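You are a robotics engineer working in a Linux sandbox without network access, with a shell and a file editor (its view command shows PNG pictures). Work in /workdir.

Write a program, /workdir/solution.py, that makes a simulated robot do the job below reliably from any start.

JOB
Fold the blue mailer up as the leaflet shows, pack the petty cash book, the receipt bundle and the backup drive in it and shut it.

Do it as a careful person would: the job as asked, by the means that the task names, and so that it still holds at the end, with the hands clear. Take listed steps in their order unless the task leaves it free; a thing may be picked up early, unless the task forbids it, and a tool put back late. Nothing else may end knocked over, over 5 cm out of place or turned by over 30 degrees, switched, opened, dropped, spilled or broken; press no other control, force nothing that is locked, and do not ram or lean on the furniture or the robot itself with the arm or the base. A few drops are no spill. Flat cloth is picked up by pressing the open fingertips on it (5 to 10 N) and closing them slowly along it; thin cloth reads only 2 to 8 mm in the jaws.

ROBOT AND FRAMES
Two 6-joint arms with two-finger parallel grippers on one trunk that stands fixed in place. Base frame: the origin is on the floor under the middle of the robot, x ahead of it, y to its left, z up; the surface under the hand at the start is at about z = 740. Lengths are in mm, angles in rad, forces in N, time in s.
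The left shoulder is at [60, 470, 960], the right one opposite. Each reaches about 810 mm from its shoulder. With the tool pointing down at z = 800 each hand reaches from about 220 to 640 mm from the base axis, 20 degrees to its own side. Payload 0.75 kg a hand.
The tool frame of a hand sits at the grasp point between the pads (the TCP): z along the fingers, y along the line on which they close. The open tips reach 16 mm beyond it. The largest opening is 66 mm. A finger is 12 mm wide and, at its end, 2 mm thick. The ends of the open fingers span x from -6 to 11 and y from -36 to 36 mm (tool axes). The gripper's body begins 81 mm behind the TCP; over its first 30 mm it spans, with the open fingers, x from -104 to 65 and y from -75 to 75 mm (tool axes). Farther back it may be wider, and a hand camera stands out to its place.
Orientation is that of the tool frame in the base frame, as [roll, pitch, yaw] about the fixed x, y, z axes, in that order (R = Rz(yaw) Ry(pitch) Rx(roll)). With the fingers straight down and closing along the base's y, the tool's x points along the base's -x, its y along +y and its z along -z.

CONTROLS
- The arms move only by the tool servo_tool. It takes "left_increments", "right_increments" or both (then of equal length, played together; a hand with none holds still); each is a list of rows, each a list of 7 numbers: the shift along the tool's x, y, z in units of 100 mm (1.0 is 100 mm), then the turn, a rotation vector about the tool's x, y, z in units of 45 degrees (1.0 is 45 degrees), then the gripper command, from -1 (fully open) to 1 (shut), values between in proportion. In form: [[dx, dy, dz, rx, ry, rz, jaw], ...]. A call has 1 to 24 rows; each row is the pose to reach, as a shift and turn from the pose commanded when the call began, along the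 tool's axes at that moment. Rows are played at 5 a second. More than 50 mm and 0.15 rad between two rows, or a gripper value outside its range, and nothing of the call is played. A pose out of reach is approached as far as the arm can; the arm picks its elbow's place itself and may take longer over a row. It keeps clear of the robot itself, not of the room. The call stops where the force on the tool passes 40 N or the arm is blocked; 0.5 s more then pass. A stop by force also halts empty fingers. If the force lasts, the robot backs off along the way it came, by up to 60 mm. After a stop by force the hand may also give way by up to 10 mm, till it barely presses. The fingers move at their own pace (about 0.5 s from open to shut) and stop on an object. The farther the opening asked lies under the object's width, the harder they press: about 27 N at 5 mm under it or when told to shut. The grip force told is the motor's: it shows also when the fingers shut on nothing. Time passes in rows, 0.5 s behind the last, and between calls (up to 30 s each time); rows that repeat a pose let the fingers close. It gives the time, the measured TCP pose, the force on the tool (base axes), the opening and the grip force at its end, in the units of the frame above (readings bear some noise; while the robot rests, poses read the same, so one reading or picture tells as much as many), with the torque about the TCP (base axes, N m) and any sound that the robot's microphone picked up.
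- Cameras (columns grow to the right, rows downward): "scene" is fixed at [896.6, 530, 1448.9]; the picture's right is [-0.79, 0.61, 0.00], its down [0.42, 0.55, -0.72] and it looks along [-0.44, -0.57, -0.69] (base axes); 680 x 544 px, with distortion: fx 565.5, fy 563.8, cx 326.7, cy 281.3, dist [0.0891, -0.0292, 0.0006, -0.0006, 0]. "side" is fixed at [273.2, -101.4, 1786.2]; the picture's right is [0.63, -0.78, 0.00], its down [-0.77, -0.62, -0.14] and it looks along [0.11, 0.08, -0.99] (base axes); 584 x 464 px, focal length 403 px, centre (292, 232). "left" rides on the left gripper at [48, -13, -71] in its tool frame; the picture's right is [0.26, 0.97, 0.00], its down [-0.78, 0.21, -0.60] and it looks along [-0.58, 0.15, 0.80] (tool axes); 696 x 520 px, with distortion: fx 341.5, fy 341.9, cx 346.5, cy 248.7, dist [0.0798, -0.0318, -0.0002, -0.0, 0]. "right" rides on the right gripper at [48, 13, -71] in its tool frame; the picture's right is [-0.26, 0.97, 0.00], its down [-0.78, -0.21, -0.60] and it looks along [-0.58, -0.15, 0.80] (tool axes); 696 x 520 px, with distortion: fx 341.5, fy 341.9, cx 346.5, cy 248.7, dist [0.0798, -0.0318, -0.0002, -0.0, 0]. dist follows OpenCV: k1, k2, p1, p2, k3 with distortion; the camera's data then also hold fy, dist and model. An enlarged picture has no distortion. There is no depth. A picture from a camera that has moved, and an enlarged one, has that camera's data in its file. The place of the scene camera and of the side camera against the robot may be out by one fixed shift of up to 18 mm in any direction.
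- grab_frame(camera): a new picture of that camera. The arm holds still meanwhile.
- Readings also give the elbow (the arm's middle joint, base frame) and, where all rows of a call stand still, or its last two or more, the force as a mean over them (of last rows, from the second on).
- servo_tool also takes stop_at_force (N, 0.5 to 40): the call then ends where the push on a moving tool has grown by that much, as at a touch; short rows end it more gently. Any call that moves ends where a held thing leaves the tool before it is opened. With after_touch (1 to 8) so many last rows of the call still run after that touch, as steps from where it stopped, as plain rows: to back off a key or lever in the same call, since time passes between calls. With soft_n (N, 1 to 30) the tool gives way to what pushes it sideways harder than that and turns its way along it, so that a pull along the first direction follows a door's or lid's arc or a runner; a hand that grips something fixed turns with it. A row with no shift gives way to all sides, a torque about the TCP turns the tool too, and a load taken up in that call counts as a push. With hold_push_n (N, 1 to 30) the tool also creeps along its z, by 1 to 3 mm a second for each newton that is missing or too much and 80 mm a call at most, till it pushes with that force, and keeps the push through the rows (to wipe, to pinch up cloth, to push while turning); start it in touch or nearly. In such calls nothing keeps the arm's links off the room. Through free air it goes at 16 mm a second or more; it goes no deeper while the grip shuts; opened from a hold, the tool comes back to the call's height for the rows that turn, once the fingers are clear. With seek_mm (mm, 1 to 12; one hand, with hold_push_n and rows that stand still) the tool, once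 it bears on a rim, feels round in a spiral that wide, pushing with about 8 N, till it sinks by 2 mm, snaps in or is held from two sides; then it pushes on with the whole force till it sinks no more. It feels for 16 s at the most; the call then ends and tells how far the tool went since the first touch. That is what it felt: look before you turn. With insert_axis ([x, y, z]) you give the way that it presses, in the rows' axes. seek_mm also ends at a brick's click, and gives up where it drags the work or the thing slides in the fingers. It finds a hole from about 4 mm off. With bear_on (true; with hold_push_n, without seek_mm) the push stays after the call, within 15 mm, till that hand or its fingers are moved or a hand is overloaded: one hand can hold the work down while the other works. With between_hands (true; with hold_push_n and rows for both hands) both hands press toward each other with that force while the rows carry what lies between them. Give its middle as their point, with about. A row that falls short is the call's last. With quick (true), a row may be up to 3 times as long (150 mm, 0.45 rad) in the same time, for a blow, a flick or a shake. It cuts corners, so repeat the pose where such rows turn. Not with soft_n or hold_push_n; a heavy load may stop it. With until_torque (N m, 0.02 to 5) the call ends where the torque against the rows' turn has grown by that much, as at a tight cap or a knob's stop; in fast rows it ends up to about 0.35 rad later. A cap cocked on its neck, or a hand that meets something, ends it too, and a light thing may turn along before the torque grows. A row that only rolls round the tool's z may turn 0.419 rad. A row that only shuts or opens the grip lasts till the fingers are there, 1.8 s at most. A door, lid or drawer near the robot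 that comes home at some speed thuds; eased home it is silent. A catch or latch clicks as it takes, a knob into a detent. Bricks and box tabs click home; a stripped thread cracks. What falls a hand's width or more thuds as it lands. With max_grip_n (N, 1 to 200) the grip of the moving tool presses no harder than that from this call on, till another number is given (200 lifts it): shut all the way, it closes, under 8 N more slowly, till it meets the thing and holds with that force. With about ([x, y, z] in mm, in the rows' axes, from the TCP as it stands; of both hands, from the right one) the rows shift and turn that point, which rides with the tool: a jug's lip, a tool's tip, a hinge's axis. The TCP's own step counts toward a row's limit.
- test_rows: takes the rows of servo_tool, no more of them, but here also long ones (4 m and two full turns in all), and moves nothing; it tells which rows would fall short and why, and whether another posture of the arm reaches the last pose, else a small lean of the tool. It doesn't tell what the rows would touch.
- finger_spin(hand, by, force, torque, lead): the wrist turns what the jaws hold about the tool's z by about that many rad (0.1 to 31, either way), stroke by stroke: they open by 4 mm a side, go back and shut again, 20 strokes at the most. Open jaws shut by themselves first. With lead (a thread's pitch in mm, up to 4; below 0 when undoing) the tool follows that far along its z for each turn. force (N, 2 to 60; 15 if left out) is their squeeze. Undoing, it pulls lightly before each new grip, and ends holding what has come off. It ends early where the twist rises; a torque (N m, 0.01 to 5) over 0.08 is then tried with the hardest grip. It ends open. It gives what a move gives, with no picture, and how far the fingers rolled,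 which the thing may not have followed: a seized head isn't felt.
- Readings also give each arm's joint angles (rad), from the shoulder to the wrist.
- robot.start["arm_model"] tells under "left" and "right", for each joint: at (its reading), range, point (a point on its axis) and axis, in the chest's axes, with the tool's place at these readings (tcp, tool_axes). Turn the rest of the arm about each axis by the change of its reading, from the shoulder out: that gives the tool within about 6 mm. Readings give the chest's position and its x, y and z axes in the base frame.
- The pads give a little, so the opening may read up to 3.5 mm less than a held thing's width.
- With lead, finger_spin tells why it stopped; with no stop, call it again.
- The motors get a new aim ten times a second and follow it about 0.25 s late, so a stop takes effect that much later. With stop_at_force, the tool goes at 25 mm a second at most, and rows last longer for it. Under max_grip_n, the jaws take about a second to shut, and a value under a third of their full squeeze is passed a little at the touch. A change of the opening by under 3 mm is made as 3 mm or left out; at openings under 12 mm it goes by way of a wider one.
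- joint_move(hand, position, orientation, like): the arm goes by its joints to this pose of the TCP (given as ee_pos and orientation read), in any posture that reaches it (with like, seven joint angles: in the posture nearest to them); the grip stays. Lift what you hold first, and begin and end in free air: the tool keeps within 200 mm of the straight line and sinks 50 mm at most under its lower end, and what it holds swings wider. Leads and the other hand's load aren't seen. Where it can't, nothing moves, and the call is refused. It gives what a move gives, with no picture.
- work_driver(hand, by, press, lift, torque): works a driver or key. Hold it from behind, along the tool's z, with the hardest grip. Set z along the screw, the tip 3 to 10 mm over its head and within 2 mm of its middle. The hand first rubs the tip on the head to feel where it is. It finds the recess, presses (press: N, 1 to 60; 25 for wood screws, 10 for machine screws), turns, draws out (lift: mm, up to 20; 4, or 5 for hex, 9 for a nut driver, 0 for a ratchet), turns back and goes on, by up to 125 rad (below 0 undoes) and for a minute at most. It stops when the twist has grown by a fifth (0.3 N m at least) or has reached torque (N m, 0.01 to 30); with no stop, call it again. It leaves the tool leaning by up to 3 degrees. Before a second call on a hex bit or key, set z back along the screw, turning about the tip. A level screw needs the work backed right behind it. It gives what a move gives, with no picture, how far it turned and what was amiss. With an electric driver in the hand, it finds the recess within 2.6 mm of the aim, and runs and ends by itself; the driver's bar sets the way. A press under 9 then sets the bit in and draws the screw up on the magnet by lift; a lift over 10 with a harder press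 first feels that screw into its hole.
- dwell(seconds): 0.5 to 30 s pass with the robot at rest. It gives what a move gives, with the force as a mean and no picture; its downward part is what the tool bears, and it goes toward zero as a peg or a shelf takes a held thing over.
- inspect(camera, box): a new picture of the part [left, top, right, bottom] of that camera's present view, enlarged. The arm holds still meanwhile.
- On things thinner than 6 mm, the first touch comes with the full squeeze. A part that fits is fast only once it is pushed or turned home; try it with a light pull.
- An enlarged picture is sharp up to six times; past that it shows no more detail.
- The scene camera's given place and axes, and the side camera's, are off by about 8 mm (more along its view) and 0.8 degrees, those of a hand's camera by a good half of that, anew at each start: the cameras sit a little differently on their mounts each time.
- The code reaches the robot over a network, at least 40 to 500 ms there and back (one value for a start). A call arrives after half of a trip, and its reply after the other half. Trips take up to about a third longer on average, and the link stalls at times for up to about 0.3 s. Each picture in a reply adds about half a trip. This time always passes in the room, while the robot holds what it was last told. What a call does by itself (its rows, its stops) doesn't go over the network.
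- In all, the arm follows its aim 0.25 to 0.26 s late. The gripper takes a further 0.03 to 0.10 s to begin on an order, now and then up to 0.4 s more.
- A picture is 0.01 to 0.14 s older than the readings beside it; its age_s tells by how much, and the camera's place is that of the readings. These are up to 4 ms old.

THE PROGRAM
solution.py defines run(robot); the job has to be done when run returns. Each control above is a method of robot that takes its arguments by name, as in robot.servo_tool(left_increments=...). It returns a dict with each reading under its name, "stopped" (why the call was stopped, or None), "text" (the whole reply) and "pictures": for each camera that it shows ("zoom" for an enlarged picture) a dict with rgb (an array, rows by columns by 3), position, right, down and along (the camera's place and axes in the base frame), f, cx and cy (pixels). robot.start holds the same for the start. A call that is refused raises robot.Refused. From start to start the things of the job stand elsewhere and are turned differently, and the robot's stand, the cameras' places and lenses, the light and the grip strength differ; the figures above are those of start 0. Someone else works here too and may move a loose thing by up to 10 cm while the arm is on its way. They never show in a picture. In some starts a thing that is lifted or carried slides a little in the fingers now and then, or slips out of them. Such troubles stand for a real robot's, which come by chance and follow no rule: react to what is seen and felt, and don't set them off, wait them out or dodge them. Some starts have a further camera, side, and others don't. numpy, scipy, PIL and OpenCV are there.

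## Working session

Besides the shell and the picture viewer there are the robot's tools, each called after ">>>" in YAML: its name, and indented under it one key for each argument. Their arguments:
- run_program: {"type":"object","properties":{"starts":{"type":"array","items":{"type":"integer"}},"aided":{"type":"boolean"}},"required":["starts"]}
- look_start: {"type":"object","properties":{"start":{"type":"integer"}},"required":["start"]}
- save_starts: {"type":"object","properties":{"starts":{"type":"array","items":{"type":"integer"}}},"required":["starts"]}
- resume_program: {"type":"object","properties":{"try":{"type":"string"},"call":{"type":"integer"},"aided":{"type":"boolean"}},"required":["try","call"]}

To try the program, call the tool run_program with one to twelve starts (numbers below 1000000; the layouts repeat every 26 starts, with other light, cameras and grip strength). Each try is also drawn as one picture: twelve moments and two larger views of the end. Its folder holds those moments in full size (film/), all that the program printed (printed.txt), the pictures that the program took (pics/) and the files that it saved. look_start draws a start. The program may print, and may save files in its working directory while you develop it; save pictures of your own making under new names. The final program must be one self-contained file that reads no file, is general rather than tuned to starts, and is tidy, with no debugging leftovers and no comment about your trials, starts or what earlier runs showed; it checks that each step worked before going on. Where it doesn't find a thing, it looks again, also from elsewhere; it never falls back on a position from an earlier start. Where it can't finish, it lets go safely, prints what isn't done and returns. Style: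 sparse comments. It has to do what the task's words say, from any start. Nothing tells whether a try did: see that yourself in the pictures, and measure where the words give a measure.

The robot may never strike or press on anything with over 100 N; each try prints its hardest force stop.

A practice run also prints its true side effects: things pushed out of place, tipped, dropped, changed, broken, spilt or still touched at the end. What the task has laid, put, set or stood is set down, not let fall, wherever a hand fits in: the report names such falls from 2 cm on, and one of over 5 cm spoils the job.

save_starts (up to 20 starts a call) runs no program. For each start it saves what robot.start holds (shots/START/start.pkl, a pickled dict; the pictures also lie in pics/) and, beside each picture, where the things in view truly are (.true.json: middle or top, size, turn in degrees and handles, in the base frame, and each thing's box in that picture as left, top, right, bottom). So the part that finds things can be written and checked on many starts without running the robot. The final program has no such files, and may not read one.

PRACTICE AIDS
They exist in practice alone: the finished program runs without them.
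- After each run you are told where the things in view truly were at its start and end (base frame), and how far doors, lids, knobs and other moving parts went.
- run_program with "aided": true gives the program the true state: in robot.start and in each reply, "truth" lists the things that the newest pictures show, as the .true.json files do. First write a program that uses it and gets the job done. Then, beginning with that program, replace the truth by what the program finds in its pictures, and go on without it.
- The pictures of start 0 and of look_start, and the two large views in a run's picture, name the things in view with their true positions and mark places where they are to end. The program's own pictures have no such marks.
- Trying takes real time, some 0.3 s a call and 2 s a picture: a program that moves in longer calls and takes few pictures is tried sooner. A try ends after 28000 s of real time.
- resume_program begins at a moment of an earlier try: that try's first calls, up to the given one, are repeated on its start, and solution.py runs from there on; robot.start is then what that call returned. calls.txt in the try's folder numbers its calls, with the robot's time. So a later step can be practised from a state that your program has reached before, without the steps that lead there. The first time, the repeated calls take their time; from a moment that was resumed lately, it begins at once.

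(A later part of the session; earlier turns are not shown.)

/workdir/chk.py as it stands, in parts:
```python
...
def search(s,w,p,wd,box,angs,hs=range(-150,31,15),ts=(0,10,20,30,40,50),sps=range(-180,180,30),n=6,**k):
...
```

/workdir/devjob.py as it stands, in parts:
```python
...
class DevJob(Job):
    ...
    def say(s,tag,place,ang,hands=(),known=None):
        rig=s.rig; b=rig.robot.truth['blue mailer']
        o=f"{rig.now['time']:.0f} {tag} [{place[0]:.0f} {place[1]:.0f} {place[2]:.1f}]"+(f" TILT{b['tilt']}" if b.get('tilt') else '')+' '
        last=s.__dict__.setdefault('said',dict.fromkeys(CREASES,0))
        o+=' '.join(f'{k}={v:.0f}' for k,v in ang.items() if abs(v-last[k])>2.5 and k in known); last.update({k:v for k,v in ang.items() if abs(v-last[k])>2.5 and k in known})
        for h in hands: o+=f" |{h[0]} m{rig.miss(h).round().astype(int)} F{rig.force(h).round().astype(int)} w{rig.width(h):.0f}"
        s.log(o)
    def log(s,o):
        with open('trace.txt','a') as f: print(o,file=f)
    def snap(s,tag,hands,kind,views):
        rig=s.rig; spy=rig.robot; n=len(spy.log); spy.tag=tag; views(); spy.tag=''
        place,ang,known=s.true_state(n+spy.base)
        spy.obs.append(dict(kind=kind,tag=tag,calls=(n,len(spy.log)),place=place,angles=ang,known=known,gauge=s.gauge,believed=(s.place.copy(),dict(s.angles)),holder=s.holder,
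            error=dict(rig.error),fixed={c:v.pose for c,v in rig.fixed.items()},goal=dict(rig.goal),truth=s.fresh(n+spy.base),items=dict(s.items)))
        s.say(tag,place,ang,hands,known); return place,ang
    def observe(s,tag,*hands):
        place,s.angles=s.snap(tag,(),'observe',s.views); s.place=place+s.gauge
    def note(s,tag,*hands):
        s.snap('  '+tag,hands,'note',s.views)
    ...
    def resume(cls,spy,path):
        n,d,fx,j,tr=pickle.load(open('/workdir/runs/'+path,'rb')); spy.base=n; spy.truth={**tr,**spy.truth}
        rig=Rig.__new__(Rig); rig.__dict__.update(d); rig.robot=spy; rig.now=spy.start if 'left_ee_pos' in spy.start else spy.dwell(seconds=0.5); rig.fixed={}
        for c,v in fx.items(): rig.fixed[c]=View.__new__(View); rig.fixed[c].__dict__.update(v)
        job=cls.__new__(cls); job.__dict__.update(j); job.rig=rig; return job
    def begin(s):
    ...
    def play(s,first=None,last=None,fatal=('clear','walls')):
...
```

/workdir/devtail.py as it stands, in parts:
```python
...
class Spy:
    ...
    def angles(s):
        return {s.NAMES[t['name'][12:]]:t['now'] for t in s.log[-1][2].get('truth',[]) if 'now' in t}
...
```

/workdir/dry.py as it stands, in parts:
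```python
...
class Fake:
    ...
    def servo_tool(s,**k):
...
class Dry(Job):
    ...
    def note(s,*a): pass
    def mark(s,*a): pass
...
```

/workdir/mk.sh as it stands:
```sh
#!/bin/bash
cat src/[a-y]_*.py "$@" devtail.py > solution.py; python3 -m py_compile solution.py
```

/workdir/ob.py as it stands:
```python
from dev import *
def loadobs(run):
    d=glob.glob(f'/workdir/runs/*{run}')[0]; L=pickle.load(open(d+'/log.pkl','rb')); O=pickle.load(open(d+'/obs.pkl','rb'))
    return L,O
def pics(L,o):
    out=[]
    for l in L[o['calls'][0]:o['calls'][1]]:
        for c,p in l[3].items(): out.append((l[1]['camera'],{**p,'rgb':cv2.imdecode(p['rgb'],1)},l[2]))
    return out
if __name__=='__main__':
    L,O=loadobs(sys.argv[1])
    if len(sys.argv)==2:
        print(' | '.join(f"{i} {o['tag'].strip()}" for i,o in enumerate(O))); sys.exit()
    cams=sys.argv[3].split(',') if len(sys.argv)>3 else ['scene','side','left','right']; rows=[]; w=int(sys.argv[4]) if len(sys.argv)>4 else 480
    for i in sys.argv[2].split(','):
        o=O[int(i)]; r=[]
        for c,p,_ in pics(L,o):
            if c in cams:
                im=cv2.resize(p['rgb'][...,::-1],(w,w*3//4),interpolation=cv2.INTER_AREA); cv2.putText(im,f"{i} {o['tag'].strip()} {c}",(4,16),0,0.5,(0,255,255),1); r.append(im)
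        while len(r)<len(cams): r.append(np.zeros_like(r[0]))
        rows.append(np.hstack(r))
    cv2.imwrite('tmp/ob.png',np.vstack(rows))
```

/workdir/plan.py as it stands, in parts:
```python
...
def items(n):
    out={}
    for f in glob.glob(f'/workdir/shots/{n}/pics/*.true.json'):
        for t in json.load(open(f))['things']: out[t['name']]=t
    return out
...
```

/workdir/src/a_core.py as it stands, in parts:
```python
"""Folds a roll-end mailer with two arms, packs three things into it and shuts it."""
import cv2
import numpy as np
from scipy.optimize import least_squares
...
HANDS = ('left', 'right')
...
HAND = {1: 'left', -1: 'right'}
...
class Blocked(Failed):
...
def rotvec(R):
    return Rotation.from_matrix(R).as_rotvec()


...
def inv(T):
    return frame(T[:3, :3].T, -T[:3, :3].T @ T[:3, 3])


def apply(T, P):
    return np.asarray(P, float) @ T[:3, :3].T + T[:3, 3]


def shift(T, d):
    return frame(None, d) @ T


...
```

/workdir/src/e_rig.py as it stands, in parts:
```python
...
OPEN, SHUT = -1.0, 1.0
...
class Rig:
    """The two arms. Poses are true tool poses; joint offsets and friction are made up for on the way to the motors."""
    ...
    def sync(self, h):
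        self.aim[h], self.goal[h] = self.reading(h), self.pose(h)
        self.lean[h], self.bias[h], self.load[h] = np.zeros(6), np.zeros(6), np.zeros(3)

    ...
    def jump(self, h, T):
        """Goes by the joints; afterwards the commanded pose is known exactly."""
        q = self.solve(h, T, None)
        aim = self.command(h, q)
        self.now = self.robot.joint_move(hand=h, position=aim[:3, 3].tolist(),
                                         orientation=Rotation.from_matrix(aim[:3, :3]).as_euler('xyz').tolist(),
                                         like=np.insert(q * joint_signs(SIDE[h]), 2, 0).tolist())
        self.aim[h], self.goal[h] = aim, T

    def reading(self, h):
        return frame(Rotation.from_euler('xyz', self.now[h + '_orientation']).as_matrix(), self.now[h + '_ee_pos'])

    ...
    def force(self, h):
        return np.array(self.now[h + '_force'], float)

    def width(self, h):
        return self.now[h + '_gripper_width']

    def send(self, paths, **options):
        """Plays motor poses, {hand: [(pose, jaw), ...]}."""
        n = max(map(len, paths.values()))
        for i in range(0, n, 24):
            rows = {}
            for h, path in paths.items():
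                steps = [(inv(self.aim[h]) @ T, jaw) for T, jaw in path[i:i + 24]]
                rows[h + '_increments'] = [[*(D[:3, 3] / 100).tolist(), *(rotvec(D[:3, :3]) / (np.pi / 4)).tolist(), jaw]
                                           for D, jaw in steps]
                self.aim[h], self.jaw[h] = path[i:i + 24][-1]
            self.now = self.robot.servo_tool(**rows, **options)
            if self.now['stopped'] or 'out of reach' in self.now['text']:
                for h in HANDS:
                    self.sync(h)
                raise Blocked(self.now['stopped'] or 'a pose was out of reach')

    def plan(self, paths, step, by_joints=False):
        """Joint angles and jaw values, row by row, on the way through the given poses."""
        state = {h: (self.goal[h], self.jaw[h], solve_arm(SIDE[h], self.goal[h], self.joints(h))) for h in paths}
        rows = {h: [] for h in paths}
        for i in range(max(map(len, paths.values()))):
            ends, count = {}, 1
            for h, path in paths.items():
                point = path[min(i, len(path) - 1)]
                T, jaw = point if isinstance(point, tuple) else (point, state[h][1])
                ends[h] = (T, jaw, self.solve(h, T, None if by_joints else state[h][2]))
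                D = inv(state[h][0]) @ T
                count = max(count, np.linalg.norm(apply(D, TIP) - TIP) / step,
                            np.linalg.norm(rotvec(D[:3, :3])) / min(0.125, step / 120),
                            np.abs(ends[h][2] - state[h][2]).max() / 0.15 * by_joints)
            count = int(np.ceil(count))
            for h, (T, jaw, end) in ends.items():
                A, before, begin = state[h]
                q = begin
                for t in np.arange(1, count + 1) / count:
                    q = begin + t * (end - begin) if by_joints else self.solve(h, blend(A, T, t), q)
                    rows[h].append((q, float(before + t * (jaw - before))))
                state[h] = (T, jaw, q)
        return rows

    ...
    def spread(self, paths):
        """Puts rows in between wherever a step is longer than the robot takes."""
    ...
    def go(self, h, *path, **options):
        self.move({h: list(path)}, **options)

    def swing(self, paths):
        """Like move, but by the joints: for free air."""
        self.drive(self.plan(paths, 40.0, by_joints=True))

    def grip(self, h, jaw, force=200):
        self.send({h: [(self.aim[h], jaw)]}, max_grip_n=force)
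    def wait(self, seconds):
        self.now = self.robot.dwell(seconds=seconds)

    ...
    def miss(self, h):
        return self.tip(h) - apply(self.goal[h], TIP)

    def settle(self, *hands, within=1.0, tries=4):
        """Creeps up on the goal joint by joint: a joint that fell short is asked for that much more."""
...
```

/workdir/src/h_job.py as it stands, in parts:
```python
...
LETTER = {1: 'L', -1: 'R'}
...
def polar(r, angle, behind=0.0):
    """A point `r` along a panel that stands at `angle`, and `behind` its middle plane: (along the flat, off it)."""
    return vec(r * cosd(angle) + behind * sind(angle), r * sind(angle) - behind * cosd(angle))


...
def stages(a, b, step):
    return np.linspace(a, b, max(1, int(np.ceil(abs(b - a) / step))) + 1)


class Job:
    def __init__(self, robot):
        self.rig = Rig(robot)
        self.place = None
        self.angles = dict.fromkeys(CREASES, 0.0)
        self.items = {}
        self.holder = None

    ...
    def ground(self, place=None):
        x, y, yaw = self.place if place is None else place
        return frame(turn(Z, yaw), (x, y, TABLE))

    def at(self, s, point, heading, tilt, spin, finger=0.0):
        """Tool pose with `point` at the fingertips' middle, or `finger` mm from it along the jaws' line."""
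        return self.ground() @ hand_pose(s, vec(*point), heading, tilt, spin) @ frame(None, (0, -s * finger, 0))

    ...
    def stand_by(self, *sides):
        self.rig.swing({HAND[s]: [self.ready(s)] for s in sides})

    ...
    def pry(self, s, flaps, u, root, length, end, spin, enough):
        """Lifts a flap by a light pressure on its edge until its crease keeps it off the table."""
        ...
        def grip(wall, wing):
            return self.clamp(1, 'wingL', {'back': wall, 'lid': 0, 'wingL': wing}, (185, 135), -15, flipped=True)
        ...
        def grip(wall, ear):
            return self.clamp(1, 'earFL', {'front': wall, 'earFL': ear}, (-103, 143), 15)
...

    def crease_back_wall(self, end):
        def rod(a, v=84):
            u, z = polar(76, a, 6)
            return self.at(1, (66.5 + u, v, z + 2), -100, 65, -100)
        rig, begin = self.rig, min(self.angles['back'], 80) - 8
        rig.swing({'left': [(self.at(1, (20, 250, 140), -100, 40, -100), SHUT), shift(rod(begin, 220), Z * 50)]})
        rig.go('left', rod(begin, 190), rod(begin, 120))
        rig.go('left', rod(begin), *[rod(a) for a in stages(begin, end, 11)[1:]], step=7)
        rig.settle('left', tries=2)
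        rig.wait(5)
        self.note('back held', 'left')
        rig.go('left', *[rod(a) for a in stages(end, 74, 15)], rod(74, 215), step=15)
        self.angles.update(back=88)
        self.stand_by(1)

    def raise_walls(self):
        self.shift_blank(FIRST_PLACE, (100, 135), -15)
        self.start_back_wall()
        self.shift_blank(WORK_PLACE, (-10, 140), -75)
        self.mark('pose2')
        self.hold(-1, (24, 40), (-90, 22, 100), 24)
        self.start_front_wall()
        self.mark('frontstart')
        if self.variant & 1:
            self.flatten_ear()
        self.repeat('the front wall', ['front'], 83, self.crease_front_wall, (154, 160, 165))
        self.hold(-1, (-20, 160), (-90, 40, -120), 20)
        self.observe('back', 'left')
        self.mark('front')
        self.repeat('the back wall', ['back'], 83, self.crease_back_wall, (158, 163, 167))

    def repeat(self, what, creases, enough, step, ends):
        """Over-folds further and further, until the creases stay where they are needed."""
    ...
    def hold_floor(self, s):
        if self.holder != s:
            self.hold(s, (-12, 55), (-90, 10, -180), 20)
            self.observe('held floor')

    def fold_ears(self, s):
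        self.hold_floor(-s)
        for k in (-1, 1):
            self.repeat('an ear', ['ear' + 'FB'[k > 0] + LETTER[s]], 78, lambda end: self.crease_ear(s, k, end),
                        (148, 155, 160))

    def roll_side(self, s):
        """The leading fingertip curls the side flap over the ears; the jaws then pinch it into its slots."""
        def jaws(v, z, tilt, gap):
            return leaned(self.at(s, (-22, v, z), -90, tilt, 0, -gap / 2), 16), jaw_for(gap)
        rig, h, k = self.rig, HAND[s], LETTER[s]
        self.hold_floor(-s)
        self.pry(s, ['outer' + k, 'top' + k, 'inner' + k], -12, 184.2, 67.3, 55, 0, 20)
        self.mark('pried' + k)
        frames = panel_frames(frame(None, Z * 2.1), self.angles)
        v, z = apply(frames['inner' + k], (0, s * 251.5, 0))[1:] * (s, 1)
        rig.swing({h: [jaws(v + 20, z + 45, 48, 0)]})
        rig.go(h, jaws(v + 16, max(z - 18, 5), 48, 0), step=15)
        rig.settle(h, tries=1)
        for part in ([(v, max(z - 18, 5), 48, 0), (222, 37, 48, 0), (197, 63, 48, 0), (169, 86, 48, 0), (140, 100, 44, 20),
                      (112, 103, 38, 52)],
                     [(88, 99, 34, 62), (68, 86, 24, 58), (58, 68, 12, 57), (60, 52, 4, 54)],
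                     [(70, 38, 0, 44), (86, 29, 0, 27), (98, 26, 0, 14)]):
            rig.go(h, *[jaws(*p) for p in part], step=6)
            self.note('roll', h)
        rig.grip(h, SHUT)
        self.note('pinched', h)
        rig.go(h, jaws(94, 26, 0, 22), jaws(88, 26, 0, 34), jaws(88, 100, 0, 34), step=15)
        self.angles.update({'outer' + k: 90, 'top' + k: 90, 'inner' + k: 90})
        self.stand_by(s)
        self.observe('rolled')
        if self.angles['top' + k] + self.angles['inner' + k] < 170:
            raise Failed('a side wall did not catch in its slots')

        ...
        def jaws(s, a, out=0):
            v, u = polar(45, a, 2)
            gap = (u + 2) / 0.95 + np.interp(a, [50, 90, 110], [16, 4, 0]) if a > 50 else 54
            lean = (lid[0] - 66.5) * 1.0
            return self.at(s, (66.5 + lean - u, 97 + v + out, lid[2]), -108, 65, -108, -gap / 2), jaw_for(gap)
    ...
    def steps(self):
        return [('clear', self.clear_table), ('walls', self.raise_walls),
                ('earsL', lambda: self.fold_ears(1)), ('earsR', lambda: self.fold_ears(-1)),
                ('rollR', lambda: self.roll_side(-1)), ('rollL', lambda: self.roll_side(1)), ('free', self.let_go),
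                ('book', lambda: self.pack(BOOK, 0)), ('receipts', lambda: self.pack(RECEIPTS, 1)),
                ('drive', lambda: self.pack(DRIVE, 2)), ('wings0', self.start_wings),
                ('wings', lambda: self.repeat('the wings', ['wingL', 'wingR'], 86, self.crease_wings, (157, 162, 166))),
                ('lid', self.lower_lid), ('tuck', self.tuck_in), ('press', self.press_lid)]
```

View /workdir/tmp/ob.png

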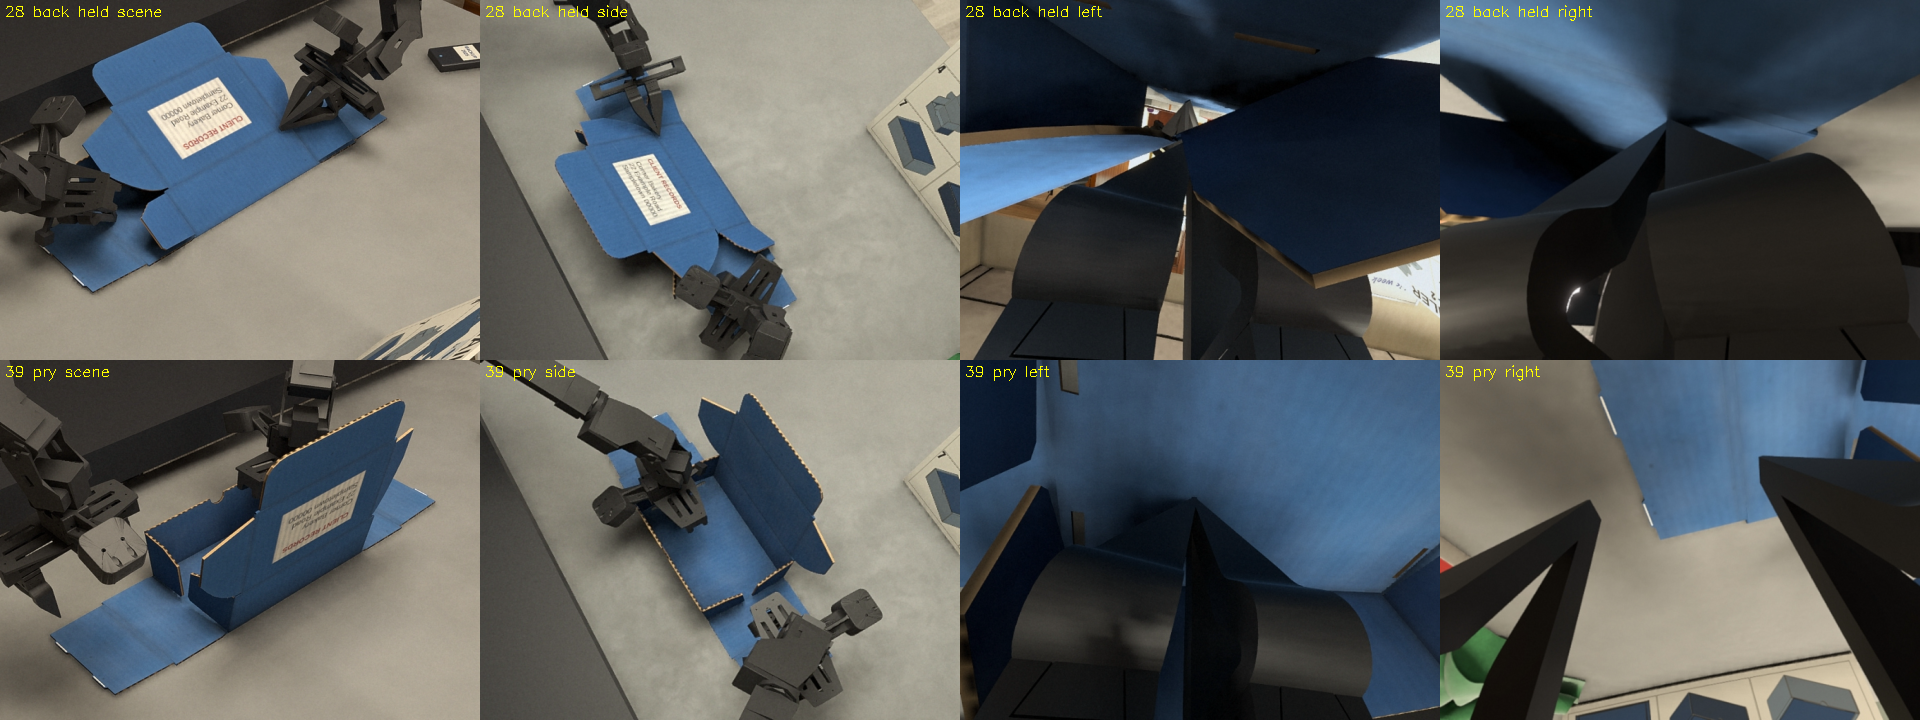

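```bash
cd /workdir; python3 - <<'E'
from ob import *
L,O=loadobs('039_start2')
for l in L[-3:]: print(l[0],[k for k in l[2] if k!='truth']); print(l[2]['text'][:900].split('truth')[0]); print()
import collections
c=collections.Counter()
for r in ('036_start2','036_start4','036_start0'):
    L,O=loadobs(r)
    for l in L:
        for k in l[2]: c[k]+=1
print(c)
E
cat dry.py
```

```text
grab_frame ['stopped', 'text', 'taken']
taken

grab_frame ['stopped', 'text', 'taken']
taken

servo_tool ['stopped', 'text', 'time', 'left_ee_pos', 'left_orientation', 'left_force', 'left_moment', 'left_gripper_width', 'left_finger_force', 'left_joint angles', 'left_elbow', 'right_ee_pos', 'right_orientation', 'right_force', 'right_moment', 'right_gripper_width', 'right_finger_force', 'right_joint angles', 'right_elbow', "right joints allow a turn about the tool's z of", 'chest position', 'chest axes', 'stops so far', 'stopped in row 4 (right hand)']
time: 550.7
left_ee_pos: [382.7, 69.0, 761.8]
left_orientation: [2.948, 0.058, 0.136]
left_force: [-0.2, -0.1, 1.9]
left_moment: [0.04, 0.08, 0.0]
left_gripper_width: 0.0
left_finger_force: 22.8
left_joint angles: [0.833, 0.754, 0.0, 1.463, 0.216, 0.808, -2.309]
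left_elbow: [227.1, 285.8, 1138.0]
right_ee_pos: [380.4, -82.6, 825.8]
right_orientation: [3.075, 0.286, 3.105]
right_force: [2.3, 1.6, 3.3]
right_moment: [-0.11, 0.14, 0.02]
right_gripper_width: 50.4
right_finger_force: 0.2
right_joint angles: [0.958, 0.559, 0.0, 1.599, -0.284, 0.791, 1.168]
right_elbow: [180.1, -299.0, 1182.9]
right joints allow a turn about the tool's z of: [1.92, -4.189]
chest position: [-0.2, 0.1, 960.0]
chest axes: [[1.0, 0.0, 0.0001], [0.0, 1.0, 0.0], [-0.0001, 0.0, 1.0]]
stops so far: 1, the hardest at 40 N
stopped in row 4 (right hand): the force on the tool passed its limit at 40 N (the readings are fro

Counter({'stopped': 1212, 'text': 1212, 'truth': 1212, 'time': 598, 'left_ee_pos': 598, 'left_orientation': 598, 'left_force': 598, 'left_moment': 598, 'left_gripper_width': 598, 'left_finger_force': 598, 'left_joint angles': 598, 'left_elbow': 598, 'right_ee_pos': 598, 'right_orientation': 598, 'right_force': 598, 'right_moment': 598, 'right_gripper_width': 598, 'right_finger_force': 598, 'right_joint angles': 598, 'right_elbow': 598, 'chest position': 598, 'chest axes': 598, "left joints allow a turn about the tool's z of": 382, 'taken': 370, "right joints allow a turn about the tool's z of": 285, 'left_mean force': 70, 'right_mean force': 70, '1.86 times; it has an f, cx and cy of its own': 13, '1.77 times; it has an f, cx and cy of its own': 13, '1.65 times; it has an f, cx and cy of its own': 13, '1.50 times; it has an f, cx and cy of its own': 11, '2.05 times; it has an f, cx and cy of its own': 10, '2.00 times; it has an f, cx and cy of its own': 9, '1.43 times; it has an f, cx and cy of its own': 9, '1.95 times; it has an f, cx and cy of its own': 8, '1.80 times; it has an f, cx and cy of its own': 8, '2.25 times; it has an f, cx and cy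 of its own': 8, '2.21 times; it has an f, cx and cy of its own': 7, '1.85 times; it has an f, cx and cy of its own': 7, '1.59 times; it has an f, cx and cy of its own': 6, '1.98 times; it has an f, cx and cy of its own': 5, '1.81 times; it has an f, cx and cy of its own': 5, '1.92 times; it has an f, cx and cy of its own': 5, '2.34 times; it has an f, cx and cy of its own': 5, '1.93 times; it has an f, cx and cy of its own': 5, '1.58 times; it has an f, cx and cy of its own': 5, '1.44 times; it has an f, cx and cy of its own': 5, '1.42 times; it has an f, cx and cy of its own': 5, '1.97 times; it has an f, cx and cy of its own': 5, '2.24 times; it has an f, cx and cy of its own': 4, '2.60 times; it has an f, cx and cy of its own': 4, '1.89 times; it has an f, cx and cy of its own': 4, '1.91 times; it has an f, cx and cy of its own': 4, '1.87 times; it has an f, cx and cy of its own': 4, 'arm_model': 3, '2.41 times; it has an f, cx and cy of its own': 3, '1.94 times; it has an f, cx and cy of its own': 3, '2.45 times; it has an f, cx and cy of its own': 3, '1.74 times; it has an f, cx and cy of its own': 3, '1.62 times; it has an f, cx and cy of its own': 3, '1.64 times; it has an f, cx and cy of its own': 3, '2.04 times; it has an f, cx and cy of its own': 3, '2.06 times; it has an f, cx and cy of its own': 3, '1.96 times; it has an f, cx and cy of its own': 3, '1.99 times; it has an f, cx and cy of its own': 3, '2.43 times; it has an f, cx and cy of its own': 2, '1.78 times; it has an f, cx and cy of its own': 2, '2.47 times; it has an f, cx and cy of its own': 2, '2.48 times; it has an f, cx and cy of its own': 2, '1.41 times; it has an f, cx and cy of its own': 2, '2.07 times; it has an f, cx and cy of its own': 2, '2.29 times; it has an f, cx and cy of its own': 1,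 '2.35 times; it has an f, cx and cy of its own': 1, '2.46 times; it has an f, cx and cy of its own': 1, '2.99 times; it has an f, cx and cy of its own': 1, '2.37 times; it has an f, cx and cy of its own': 1, '2.94 times; it has an f, cx and cy of its own': 1, '2.20 times; it has an f, cx and cy of its own': 1, '1.49 times; it has an f, cx and cy of its own': 1, '1.60 times; it has an f, cx and cy of its own': 1, '1.51 times; it has an f, cx and cy of its own': 1, '1.45 times; it has an f, cx and cy of its own': 1, '2.01 times; it has an f, cx and cy of its own': 1, '2.14 times; it has an f, cx and cy of its own': 1, '2.16 times; it has an f, cx and cy of its own': 1, '2.02 times; it has an f, cx and cy of its own': 1, 'stops so far': 1, 'stopped in row 23 (left hand)': 1})
import os; os.environ['OPENBLAS_NUM_THREADS']='1'
from dev import *
from scipy.spatial import ConvexHull
import inspect as insp
NAMES=['fA','fB','rail','d405','bridge','cam','neck','upper','fore','fore2','wrist']
def plate2(o):
    g=np.stack(np.meshgrid(np.arange(o[:,0].min(),o[:,0].max(),12),np.arange(o[:,1].min(),o[:,1].max(),12)),-1).reshape(-1,2)
    g=g[inside(o,g)]; return np.vstack([np.c_[g,np.zeros(len(g))],rim_samples(o,5)[0]])
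PL2={n:plate2(p[3]) for n,p in PANELS.items()}
EQ=lambda H: np.unique(ConvexHull(H).equations.round(5),axis=0)
def dense(H): return np.linspace(H[:,None],H[None],5).reshape(-1,3)
def gap(A,B):
    if np.linalg.norm(A.mean(0)-B.mean(0))>260: return 99
    f=lambda A,B:(dense(B)@(e:=EQ(A))[:,:3].T+e[:,3]).max(1).min()
    return min(f(A,B),f(B,A))
class Fake:
    def __init__(s):
        s.cmd={h:rest_pose(SIDE[h]) for h in HANDS}; s.w={h:66. for h in HANDS}; s.t=0; s.n=0; s.job=None; s.q={h:solve_arm(SIDE[h],s.cmd[h]) for h in HANDS}
        s.start={**s.reply(),'pictures':{}}; s.on=True
    def reply(s):
        r={'stopped':None,'text':'','time':s.t}
        for h in HANDS:
            T=s.cmd[h]; r.update({h+'_ee_pos':T[:3,3],h+'_orientation':Rotation.from_matrix(T[:3,:3]).as_euler('xyz'),h+'_joint angles':np.insert(s.q[h]*joint_signs(SIDE[h]),2,0),h+'_force':[0,0,0],h+'_gripper_width':max(s.w[h],1.8)})
        return r
    def dwell(s,seconds): s.t+=seconds+0.6; s.n+=1; return s.reply()
    def joint_move(s,hand,position,orientation,like):
        s.cmd[hand]=frame(Rotation.from_euler('xyz',orientation).as_matrix(),position); s.q[hand]=solve_arm(SIDE[hand],s.cmd[hand]); s.t+=2.5; return s.reply()
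    def servo_tool(s,**k):
        T0=dict(s.cmd); hs=[h for h in HANDS if h+'_increments' in k]; n=len(k[hs[0]+'_increments']); s.t+=0.75+0.2*n; s.n+=1; worst={}
        def rec(key,d,lim):
            if d<lim: worst[key]=min(worst.get(key,99),round(d))
        j=s.job
        if s.on and j.place is not None:
            F=panel_frames(on_table(*j.place),j.angles); P=[(m,apply(F[m],PL2[m])) for m in PANELS]; allP=np.vstack([p for m,p in P]); lab=sum([[m]*len(p) for m,p in P],[])
        for i in range(n):
            for h in hs:
                r=np.array(k[h+'_increments'][i]); s.cmd[h]=T0[h]@frame(rot(r[3:6]*np.pi/4),r[:3]*100); s.w[h]=33*(1-r[6]); s.q[h]=solve_arm(SIDE[h],s.cmd[h],s.q[h])
            if not s.on or (n-1-i)%2: continue
            HH={h:arm_hulls(SIDE[h],s.q[h],s.w[h]) for h in HANDS}
            for h in hs:
                q=s.q[h]; m=np.degrees(np.minimum(q-Q_LOW,Q_HIGH-q)); rec(f'{h[0]}.j{m.argmin()}',m.min(),9); rec(h[0]+'.sing',np.degrees(q[4]),14)
                for nm,H in zip(NAMES,HH[h]):
                    if nm=='upper': continue
                    lo=H[H[:,2]<885]
                    if len(lo): rec(f'{h[0]}.{nm}-BEAM',lo[:,0].min()-195,3)
                    if nm not in('fA','fB'): rec(f'{h[0]}.{nm}-TABLE',H[:,2].min()-TABLE,14)
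                    if j.place is not None and nm!='fore':
                        e=EQ(H); d=(allP@e[:,:3].T+e[:,3]).max(1); a=d.argmin()
                        if nm in('fA','fB'):
                            if 'swing' in [f.function for f in insp.stack(0)[:6]]: rec(f'{h[0]}.f-{lab[a]}',d[a]-1.4,8)
                        else: rec(f'{h[0]}.{nm}-{lab[a]}',d[a]-1.4,8)
            if np.linalg.norm(s.cmd['left'][:3,3]-s.cmd['right'][:3,3])<330:
                for na,A in zip(NAMES,HH['left']):
                    for nb,B in zip(NAMES,HH['right']):
                        if 'upper' not in(na,nb): rec(f'HH {na}-{nb}',gap(A,B),18)
        if worst:
            st=[f'{f.function}:{f.lineno}' for f in insp.stack(0) if f.filename.endswith(('h_job.py','g_cal.py'))]
            print(f'{s.t:.0f}',' '.join(st[:2]),worst)
        return s.reply()
import builtins
import dev
dev.slack=lambda s,q:(np.zeros(6),np.zeros(6))
dev.STIFFNESS=STIFFNESS*1e6
class Dry(Job):
    variant=1
    n=0
    def observe(s,tag,*a):
        if tag=='shift' and getattr(s,'dragged',0): s.place=s.dragged_to; s.dragged=0
        if tag=='pry':
            fr=insp.stack(0)[1].frame.f_locals
            if fr['attempt']:
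                for f in fr['flaps']: s.angles[f]=0 if f[:3]=='out' else 15 if f[:3] in('top','inn','win') else 26
    def drag(s,paths,force,step):
        loc=insp.stack(0)[1].frame.f_locals; Job.drag(s,paths,force,step)
        if 'target' in loc: s.place=loc['target']
        else:
            for n in loc['names']: s.items[n]=vec(*PARKING[n],s.items[n][2])
    def find_items(s,*a): pass
    def note(s,*a): pass
    def mark(s,*a): pass
if __name__=='__main__':
    n=int(sys.argv[1]); o={}
    for f in glob.glob(f'shots/{n}/pics/*.true.json'):
        for t in json.load(open(f))['things']: o[t['name']]=t
    f=Fake(); j=f.job=Dry(f); b=o['blue mailer']; j.place=vec(*b['centre'][:2],b['yaw']+90)
    j.items={k:vec(*o[k]['centre'][:2],o[k]['yaw']+90) for k in PARKING}
    want=sys.argv[2:]
    if 'cal' in want:
        for pair in SURVEY_PAIRS: j.rig.swing({h:[hand_pose(SIDE[h],SURVEY[i][0]+Y*SIDE[h]*np.clip(j.place[1],-50,50),*SURVEY[i][1:])] for h,i in zip(HANDS,pair)}); print(pair)
        j.rig.swing({h:[rest_pose(SIDE[h])] for h in HANDS}); want.remove('cal')
        if not want: sys.exit()
    for name,step in j.steps():
        f.on=not want or name in want
        if f.on: print('==',name,round(f.t),f.n)
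        step()
        if want and name==want[-1]: break
    print('time',f.t,f.n)
```

```bash
cd /workdir && python3 - <<'E'
import re
p='src/h_job.py'; s=open(p).read()
s=s.replace('''    def crease_back_wall(self, end):
        def rod(a, v=84):
            u, z = polar(76, a, 6)
            return self.at(1, (66.5 + u, v, z + 2), -100, 65, -100)
        rig, begin = self.rig, min(self.angles['back'], 80) - 8
        rig.swing({'left': [(self.at(1, (20, 250, 140), -100, 40, -100), SHUT), shift(rod(begin, 220), Z * 50)]})
        rig.go('left', rod(begin, 190), rod(begin, 120))
        rig.go('left', rod(begin), *[rod(a) for a in stages(begin, end, 11)[1:]], step=7)
        rig.settle('left', tries=2)
        rig.wait(5)
        self.note('back held', 'left')
        rig.go('left', *[rod(a) for a in stages(end, 74, 15)], rod(74, 215), step=15)
        self.angles.update(back=88)
        self.stand_by(1)
''','''    def push_back_wall(self, s, end, seconds):
        def rod(a, v=84):
            u, z = polar(76, a, 6)
            return self.at(s, (66.5 + u, v, z + 2), -100, 65, -100)
        rig, h, begin = self.rig, HAND[s], min(self.angles['back'], 80) - 8
        rig.swing({h: [(self.at(s, (20, 250, 140), -100, 40, -100), SHUT), shift(rod(begin, 220), Z * 50)]})
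        rig.go(h, rod(begin, 190), rod(begin, 120))
        rig.go(h, rod(begin), *[rod(a) for a in stages(begin, end, 11)[1:]], step=7)
        if seconds:
            rig.settle(h, tries=2)
            rig.wait(seconds)
        self.note('back held', h)
        rig.go(h, *[rod(a) for a in stages(end, 74, 15)], rod(74, 215), step=15)
        self.angles.update(back=88)
        self.stand_by(s)

    def square_walls(self, s):
        """Nudges both walls upright: where they lean out, the ears stand too high for the side wall to roll over."""
        def tip(u, z=58):
            return self.at(s, (u, 50, z), -90, 10, 0)
        rig, h = self.rig, HAND[s]
        self.push_back_wall(s, 94, 0)
        rig.swing({h: [tip(-102, 105)]})
        rig.go(h, tip(-102))
        rig.go(h, tip(-88), tip(-73), step=5)
        self.note('front nudged', h)
        rig.go(h, tip(-98), tip(-98, 105), step=15)
        self.angles.update(front=88)
        self.stand_by(s)
''')
s=s.replace('''self.repeat('the back wall', ['back'], 83, self.crease_back_wall, (158, 163, 167))''','''self.repeat('the back wall', ['back'], 85, lambda end: self.push_back_wall(1, end, 5), (168, 172, 175))''')
s=s.replace('''        self.pry(s, ['outer' + k, 'top' + k, 'inner' + k], -12, 184.2, 67.3, 55, 0, 20)
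        self.mark('pried' + k)
''','''        if s < 0:
            self.square_walls(s)
        self.pry(s, ['outer' + k, 'top' + k, 'inner' + k], -12, 184.2, 67.3, 55, 0, 20)
        self.mark('pried' + k)
''')
s=s.replace('''                     [(88, 99, 34, 62), (68, 86, 24, 58), (58, 68, 12, 57), (60, 52, 4, 54)],
                     [(70, 38, 0, 44), (86, 29, 0, 27), (98, 26, 0, 14)]):
            rig.go(h, *[jaws(*p) for p in part], step=6)
            self.note('roll', h)
        rig.grip(h, SHUT)
        self.note('pinched', h)
''','''                     [(88, 99, 34, 62), (68, 86, 24, 58), (58, 68, 12, 57)], [(60, 52, 4, 54)], [(68, 36, 0, 46)],
                     [(82, 22, 0, 31)], [(92, 15, 0, 20)]):
            rig.go(h, *[jaws(*p) for p in part], step=6)
            self.note('roll', h)
        self.mark('down' + k)
        rig.go(h, jaws(100, 15, 0, 10), step=6)
        rig.grip(h, SHUT)
        self.note('pinched', h)
''')
open(p,'w').write(s)
p='devjob.py'; s=open(p).read()
s=s.replace('''        s.log(o)
    def log(''','''        spy=rig.robot
        for l in spy.log[s.__dict__.get('heard',0) if s.__dict__.get('heard',0)<=len(spy.log) else 0:]:
            for t in l[2]['text'].split('\\n'):
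                if any(w in t.lower() for w in('sound','click','thud','heard','microph')) and len(t)<200: o+=' ~'+t
        s.heard=len(spy.log)
        s.log(o)
    def log(''')
s=s.replace("job.__dict__.update(j); job.rig=rig;","job.__dict__.update(j); job.heard=0; job.rig=rig;")
s=s.replace('''o+=f" |{h[0]} m{rig.miss(h).round().astype(int)} F{rig.force(h).round().astype(int)} w{rig.width(h):.0f}"''','''o+=f" |{h[0]} p{apply(inv(s.ground()),rig.tip(h)).round().astype(int)} m{rig.miss(h).round().astype(int)} F{rig.force(h).round().astype(int)} w{rig.width(h):.0f}"''')
open(p,'w').write(s)
E
python3 dry.py 2 rollR rollL 2>&1 | cut -c1-220 | head -40
cat > e19.py <<'E'
def experiment(robot):
    job=DevJob.resume(robot,'036_start2/ck_priedR.pkl'); job.play(first='rollR',last='rollL',fatal=True)
E
./mk.sh devjob.py e19.py
```

```text
== rollR 403 155
412 push_back_wall:262 square_walls:276 {'r.rail-wingR': -1, 'r.d405-wingR': 1}
415 push_back_wall:267 square_walls:276 {'r.rail-wingR': 0, 'r.d405-wingR': 1}
468 roll_side:364 <lambda>:523 {'r.sing': 13}
471 roll_side:364 <lambda>:523 {'HH rail-rail': 15}
472 roll_side:364 <lambda>:523 {'HH rail-rail': 16}
== rollL 480 191
536 roll_side:364 <lambda>:523 {'l.sing': 13, 'l.d405-wingL': 6}
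537 roll_side:364 <lambda>:523 {'l.d405-wingL': 7}
539 roll_side:364 <lambda>:523 {'HH rail-rail': 15}
540 roll_side:364 <lambda>:523 {'HH rail-rail': 16}
541 roll_side:364 <lambda>:523 {'l.d405-wingL': 7}
542 roll_side:367 <lambda>:523 {'l.d405-wingL': 7}
543 roll_side:368 <lambda>:523 {'l.d405-wingL': 7}
545 roll_side:370 <lambda>:523 {'l.d405-wingL': 8}
time 548.0500000000002 224
```

>>> resume_program:
  try: "036_start2"
  call: 401
  aided: true

```text
start 2: the program ran to its end; ended at 565 s after 51 calls; force stops 0; side effects: records is still touched; records right inner is still touched; picture: runs/040_start2/film.png
truly, at the start (base frame, mm): blue mailer middle [264.0, 54.0, 741.0], turned -69.0 degrees; petty cash book middle [600.0, -235.0, 748.0], turned 26.0 degrees; blue mailer inside top [268.0, 55.0, 743.0], turned -69.0 degrees; receipt bundle middle [402.0, -329.0, 748.0], turned -112.0 degrees; backup drive middle [633.0, 212.0, 748.0], turned -52.0 degrees; blue mailer back wall middle [358.0, 91.0, 741.0], turned to -0.0 degrees (shut 90.0, open 0.0); blue mailer left back ear middle [308.0, 216.0, 741.0], turned to 0.0 degrees (shut 90.0, open 0.0); blue mailer lid middle [451.0, 126.0, 741.0], turned to 0.0 degrees (shut 90.0, open 0.0); blue mailer left outer wall middle [212.0, 187.0, 741.0], turned to 0.0 degrees (shut 90.0, open 0.0); blue mailer left lid wing middle [407.0, 242.0, 741.0], turned to 0.0 degrees (shut 90.0, open 0.0); blue mailer right back ear middle [406.0, -36.0, 741.0], turned to 0.0 degrees (shut 90.0, open 0.0); blue mailer left wall top middle [198.0, 223.0, 741.0], turned to 0.0 degrees (shut 90.0, open 0.0); blue mailer right lid wing middle [496.0, 12.0, 741.0], turned to 0.0 degrees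 (shut 90.0, open 0.0); blue mailer front wall middle [170.0, 17.0, 741.0], turned to 0.0 degrees (shut 90.0, open 0.0); blue mailer right outer wall middle [316.0, -79.0, 741.0], turned to 0.0 degrees (shut 90.0, open 0.0); blue mailer right inner wall middle [343.0, -149.0, 741.0], turned to 0.0 degrees (shut 90.0, open 0.0)
truly, at the end (base frame, mm): blue mailer middle [398.0, 8.0, 741.0], turned -86.0 degrees; petty cash book middle [430.0, -455.0, 748.0], turned 13.0 degrees; blue mailer inside top [402.0, 8.0, 743.0], turned -86.0 degrees; receipt bundle middle [288.0, -482.0, 748.0], turned -135.0 degrees; backup drive middle [422.0, 468.0, 748.0], turned -29.0 degrees; blue mailer right front ear middle [368.0, -99.0, 775.0], turned to 89.9 degrees (shut 90.0, open 0.0); blue mailer right inner wall middle [404.0, -80.0, 778.0], turned to 56.9 degrees (shut 90.0, open 0.0); blue mailer right outer wall middle [405.0, -100.0, 776.0], turned to 90.3 degrees (shut 90.0, open 0.0); blue mailer right wall top middle [405.0, -97.0, 810.0], turned to 99.1 degrees (shut 90.0, open 0.0); blue mailer left front ear middle [354.0, 113.0, 775.0], turned to 84.7 degrees (shut 90.0, open 0.0); blue mailer right back ear middle [444.0, -95.0, 777.0], turned to 89.9 degrees (shut 90.0, open 0.0); blue mailer left back ear middle [430.0, 117.0, 777.0], turned to 85.8 degrees (shut 90.0, open 0.0); blue mailer front wall middle [331.0, 3.0, 776.0], turned to 89.1 degrees (shut 90.0, open 0.0); blue mailer left outer wall middle [389.0, 150.0, 742.0], turned to 0.0 degrees (shut 90.0, open 0.0); blue mailer back wall middle [467.0, 12.0, 776.0], turned to 86.1 degrees (shut 90.0, open 0.0); blue mailer left wall top middle [387.0, 188.0, 742.0], turned to 0.7 degrees (shut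 90.0, open 0.0)
truly, parts that move: blue mailer back wall turns from 90 (shut) to 0 (open) degrees: -0 at the start, -0 to 92 on the way, 86.1 at the end; blue mailer left back ear turns from 90 (shut) to 0 (open) degrees: 0 at the start, 0 to 85.9 on the way, 85.8 at the end; blue mailer lid turns from 90 (shut) to 0 (open) degrees: 0 at the start, 0 to 8.1 on the way, 1.5 at the end; blue mailer left outer wall turns from 90 (shut) to 0 (open) degrees: 0 at the start, 0 to 0.1 on the way, 0 at the end; blue mailer left lid wing turns from 90 (shut) to 0 (open) degrees: 0 at the start, 0 to 18.3 on the way, 18.2 at the end; blue mailer right back ear turns from 90 (shut) to 0 (open) degrees: 0 at the start, 0 to 90.1 on the way, 89.9 at the end; blue mailer left wall top turns from 90 (shut) to 0 (open) degrees: 0 at the start, 0 to 0.7 on the way, 0.7 at the end; blue mailer right lid wing turns from 90 (shut) to 0 (open) degrees: 0 at the start, 0 to 14.2 on the way, 1.5 at the end
FAIL rollR t=564 Blocked stopped in row 3 (right hand): the held thing left the tool; the commanded pose is now the measured one roll_side:1056 go:566 move:563 drive:548 send:505
```

```bash
cd /workdir && cat runs/040*/trace.txt | cut -c1-230
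```

```text
== rollR
524   back held [398 7 3.6] back=92 lid=8 wingR=14 |r p[ 72 -88  77] m[ 5 -4 -1] F[11  2 -5] w0
536   front nudged [398 7 3.6] front=90 back=86 lid=2 |r p[-75 -50  58] m[-2  0  0] F[-6 -6  1] w0
542 pry [398 7 3.6] 
MARK priedR call 424
555   roll [398 7 3.7] wingR=2 outerR=66 topR=46 innerR=16 |r p[ -21 -134   89] m[ 1 -1  2] F[-5 -4  4] w52
558   roll [398 7 3.7] earBR=90 earFR=90 outerR=90 topR=81 |r p[-21 -87  63] m[ 1 -1  1] F[-3 -6  2] w56
560   roll [398 7 3.6] topR=94 innerR=19 |r p[-22 -87  53] m[0 0 3] F[-2 -5  4] w54
562   roll [398 7 3.6] topR=99 innerR=33 |r p[-21 -89  40] m[1 2 4] F[-5 -5  4] w46
FAIL rollR t=564 Blocked stopped in row 3 (right hand): the held thing left the tool; the commanded pose is now the measured one roll_side:1056 go:566 move:563 drive:548 send:505
564   failed [398 8 3.7] innerR=57 |l p[-13  55   5] m[0 0 0] F[-1  0  4] w0 |r p[-21 -96  24] m[0 0 0] F[0 0 1] w31
```

```bash
cd /workdir; python3 - <<'E'
p='src/e_rig.py'; s=open(p).read()
a=s.index("    def send(self, paths, **options):"); b=s.index("    def plan(self")
s=s[:a]+'''    def send(self, paths, **options):
        """Plays motor poses, {hand: [(pose, jaw), ...]}; goes on where card has only slipped from between the pads."""
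        slips = 0
        while any(paths.values()):
            rows = {}
            for h, path in paths.items():
                steps = [(inv(self.aim[h]) @ T, jaw) for T, jaw in path[:24]]
                rows[h + '_increments'] = [[*(D[:3, 3] / 100).tolist(), *(rotvec(D[:3, :3]) / (np.pi / 4)).tolist(), jaw]
                                           for D, jaw in steps]
                self.aim[h], self.jaw[h] = path[:24][-1]
            self.now = self.robot.servo_tool(**rows, **options)
            stop = self.now['stopped'] or 'out of reach' in self.now['text'] and 'a pose was out of reach'
            if not stop:
                paths = {h: path[24:] for h, path in paths.items()}
                continue
            self.adrift, slips = set(HANDS), slips + 1
            slipped = re.search(r'row (\\d+).*held thing left', stop)
            if not slipped or slips > 8:
                for h in HANDS:
                    self.sync(h)
                raise Blocked(stop)
            rest = {h: path[int(slipped.group(1)):] or path[-1:] for h, path in paths.items()}
            count = max(map(len, rest.values()))
            rest = {h: rest.get(h) or [(self.aim[h], self.jaw[h])] * count for h in HANDS}
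            self.aim = {h: self.reading(h) for h in HANDS}
            paths = self.spread(rest)

'''+s[b:]
s=s.replace('''        """Like move, but by the joints: for free air."""
''','''        """Like move, but by the joints: for free air."""
        for h in self.adrift & set(paths):
            self.jump(h, self.goal[h])
''')
s=s.replace('''        self.aim[h], self.goal[h] = aim, T
''','''        self.aim[h], self.goal[h] = aim, T
        self.adrift = self.adrift - {h}
''')
s=s.replace('''    def __init__(self, robot):
        self.robot = robot
        self.now = robot.start
''','''    adrift = frozenset(HANDS)  # hands whose commanded pose is known only roughly: at the start and after a stop

    def __init__(self, robot):
        self.robot = robot
        self.now = robot.start
''')
open(p,'w').write(s)
p='src/a_core.py'; s=open(p).read()
s=s.replace('import cv2\n','import re\n\nimport cv2\n'); open(p,'w').write(s)
p='src/h_job.py'; s=open(p).read()
s=s.replace('''        self.hold_floor(-s)
        if s < 0:
            self.square_walls(s)
        self.pry(s, ['outer' + k, 'top' + k, 'inner' + k], -12, 184.2, 67.3, 55, 0, 20)
        self.mark('pried' + k)
''','')
s=s.replace('''    def roll_side(self, s):''','''    def pry_side(self, s):
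        self.hold_floor(-s)
        self.pry(s, [name + LETTER[s] for name in ('outer', 'top', 'inner')], -12, 184.2, 67.3, 55, 0, 20)

    def roll_side(self, s):''')
s=s.replace('''('rollR', lambda: self.roll_side(-1)), ('rollL',''','''('square', lambda: self.square_walls(-1)), ('pryR', lambda: self.pry_side(-1)),
                ('rollR', lambda: self.roll_side(-1)), ('pryL', lambda: self.pry_side(1)), ('rollL',''')
s=s.replace("self.push_back_wall(s, 94, 0)","self.push_back_wall(s, 91, 0)")
s=s.replace('''(58, 68, 12, 57)], [(60, 52, 4, 54)], [(68, 36, 0, 46)],
                     [(82, 22, 0, 31)], [(92, 15, 0, 20)]):''','''(58, 68, 12, 57), (60, 52, 4, 54)],
                     [(68, 36, 0, 47), (82, 23, 0, 33), (92, 18, 0, 22)]):''')
s=s.replace("jaws(100, 15, 0, 10)","jaws(100, 18, 0, 10)")
open(p,'w').write(s)
p='devjob.py'; s=open(p).read()
s=s.replace("rig=Rig.__new__(Rig); rig.__dict__.update(d);","rig=Rig.__new__(Rig); rig.adrift=set(); rig.__dict__.update(d);")
open(p,'w').write(s)
E
cat > e19.py <<'E'
def experiment(robot):
    job=DevJob.resume(robot,'040_start2/ck_priedR.pkl'); job.play(first='rollR',last='wings',fatal=True)
E
./mk.sh devjob.py e19.py; python3 dry.py 2 free book receipts drive wings0 wings 2>&1 | cut -c1-220 | head -40
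```

```text
== free 548 218
== book 556 221
570 pack:400 <lambda>:524 {'r.rail-lid': 3}
572 pack:402 <lambda>:524 {'r.rail-lid': 2}
573 pack:404 <lambda>:524 {'r.rail-lid': 2}
576 pack:405 <lambda>:524 {'r.rail-lid': 3}
== receipts 578 232
594 pack:400 <lambda>:524 {'r.rail-lid': 4}
596 pack:402 <lambda>:524 {'r.rail-lid': 3}
597 pack:404 <lambda>:524 {'r.rail-lid': 3}
== drive 602 243
619 pack:400 <lambda>:525 {'l.rail-wingL': 6}
621 pack:402 <lambda>:525 {'l.rail-lid': 4}
621 pack:404 <lambda>:525 {'l.rail-lid': 4}
== wings0 627 254
== wings 646 261
time 670.0000000000007 267
```

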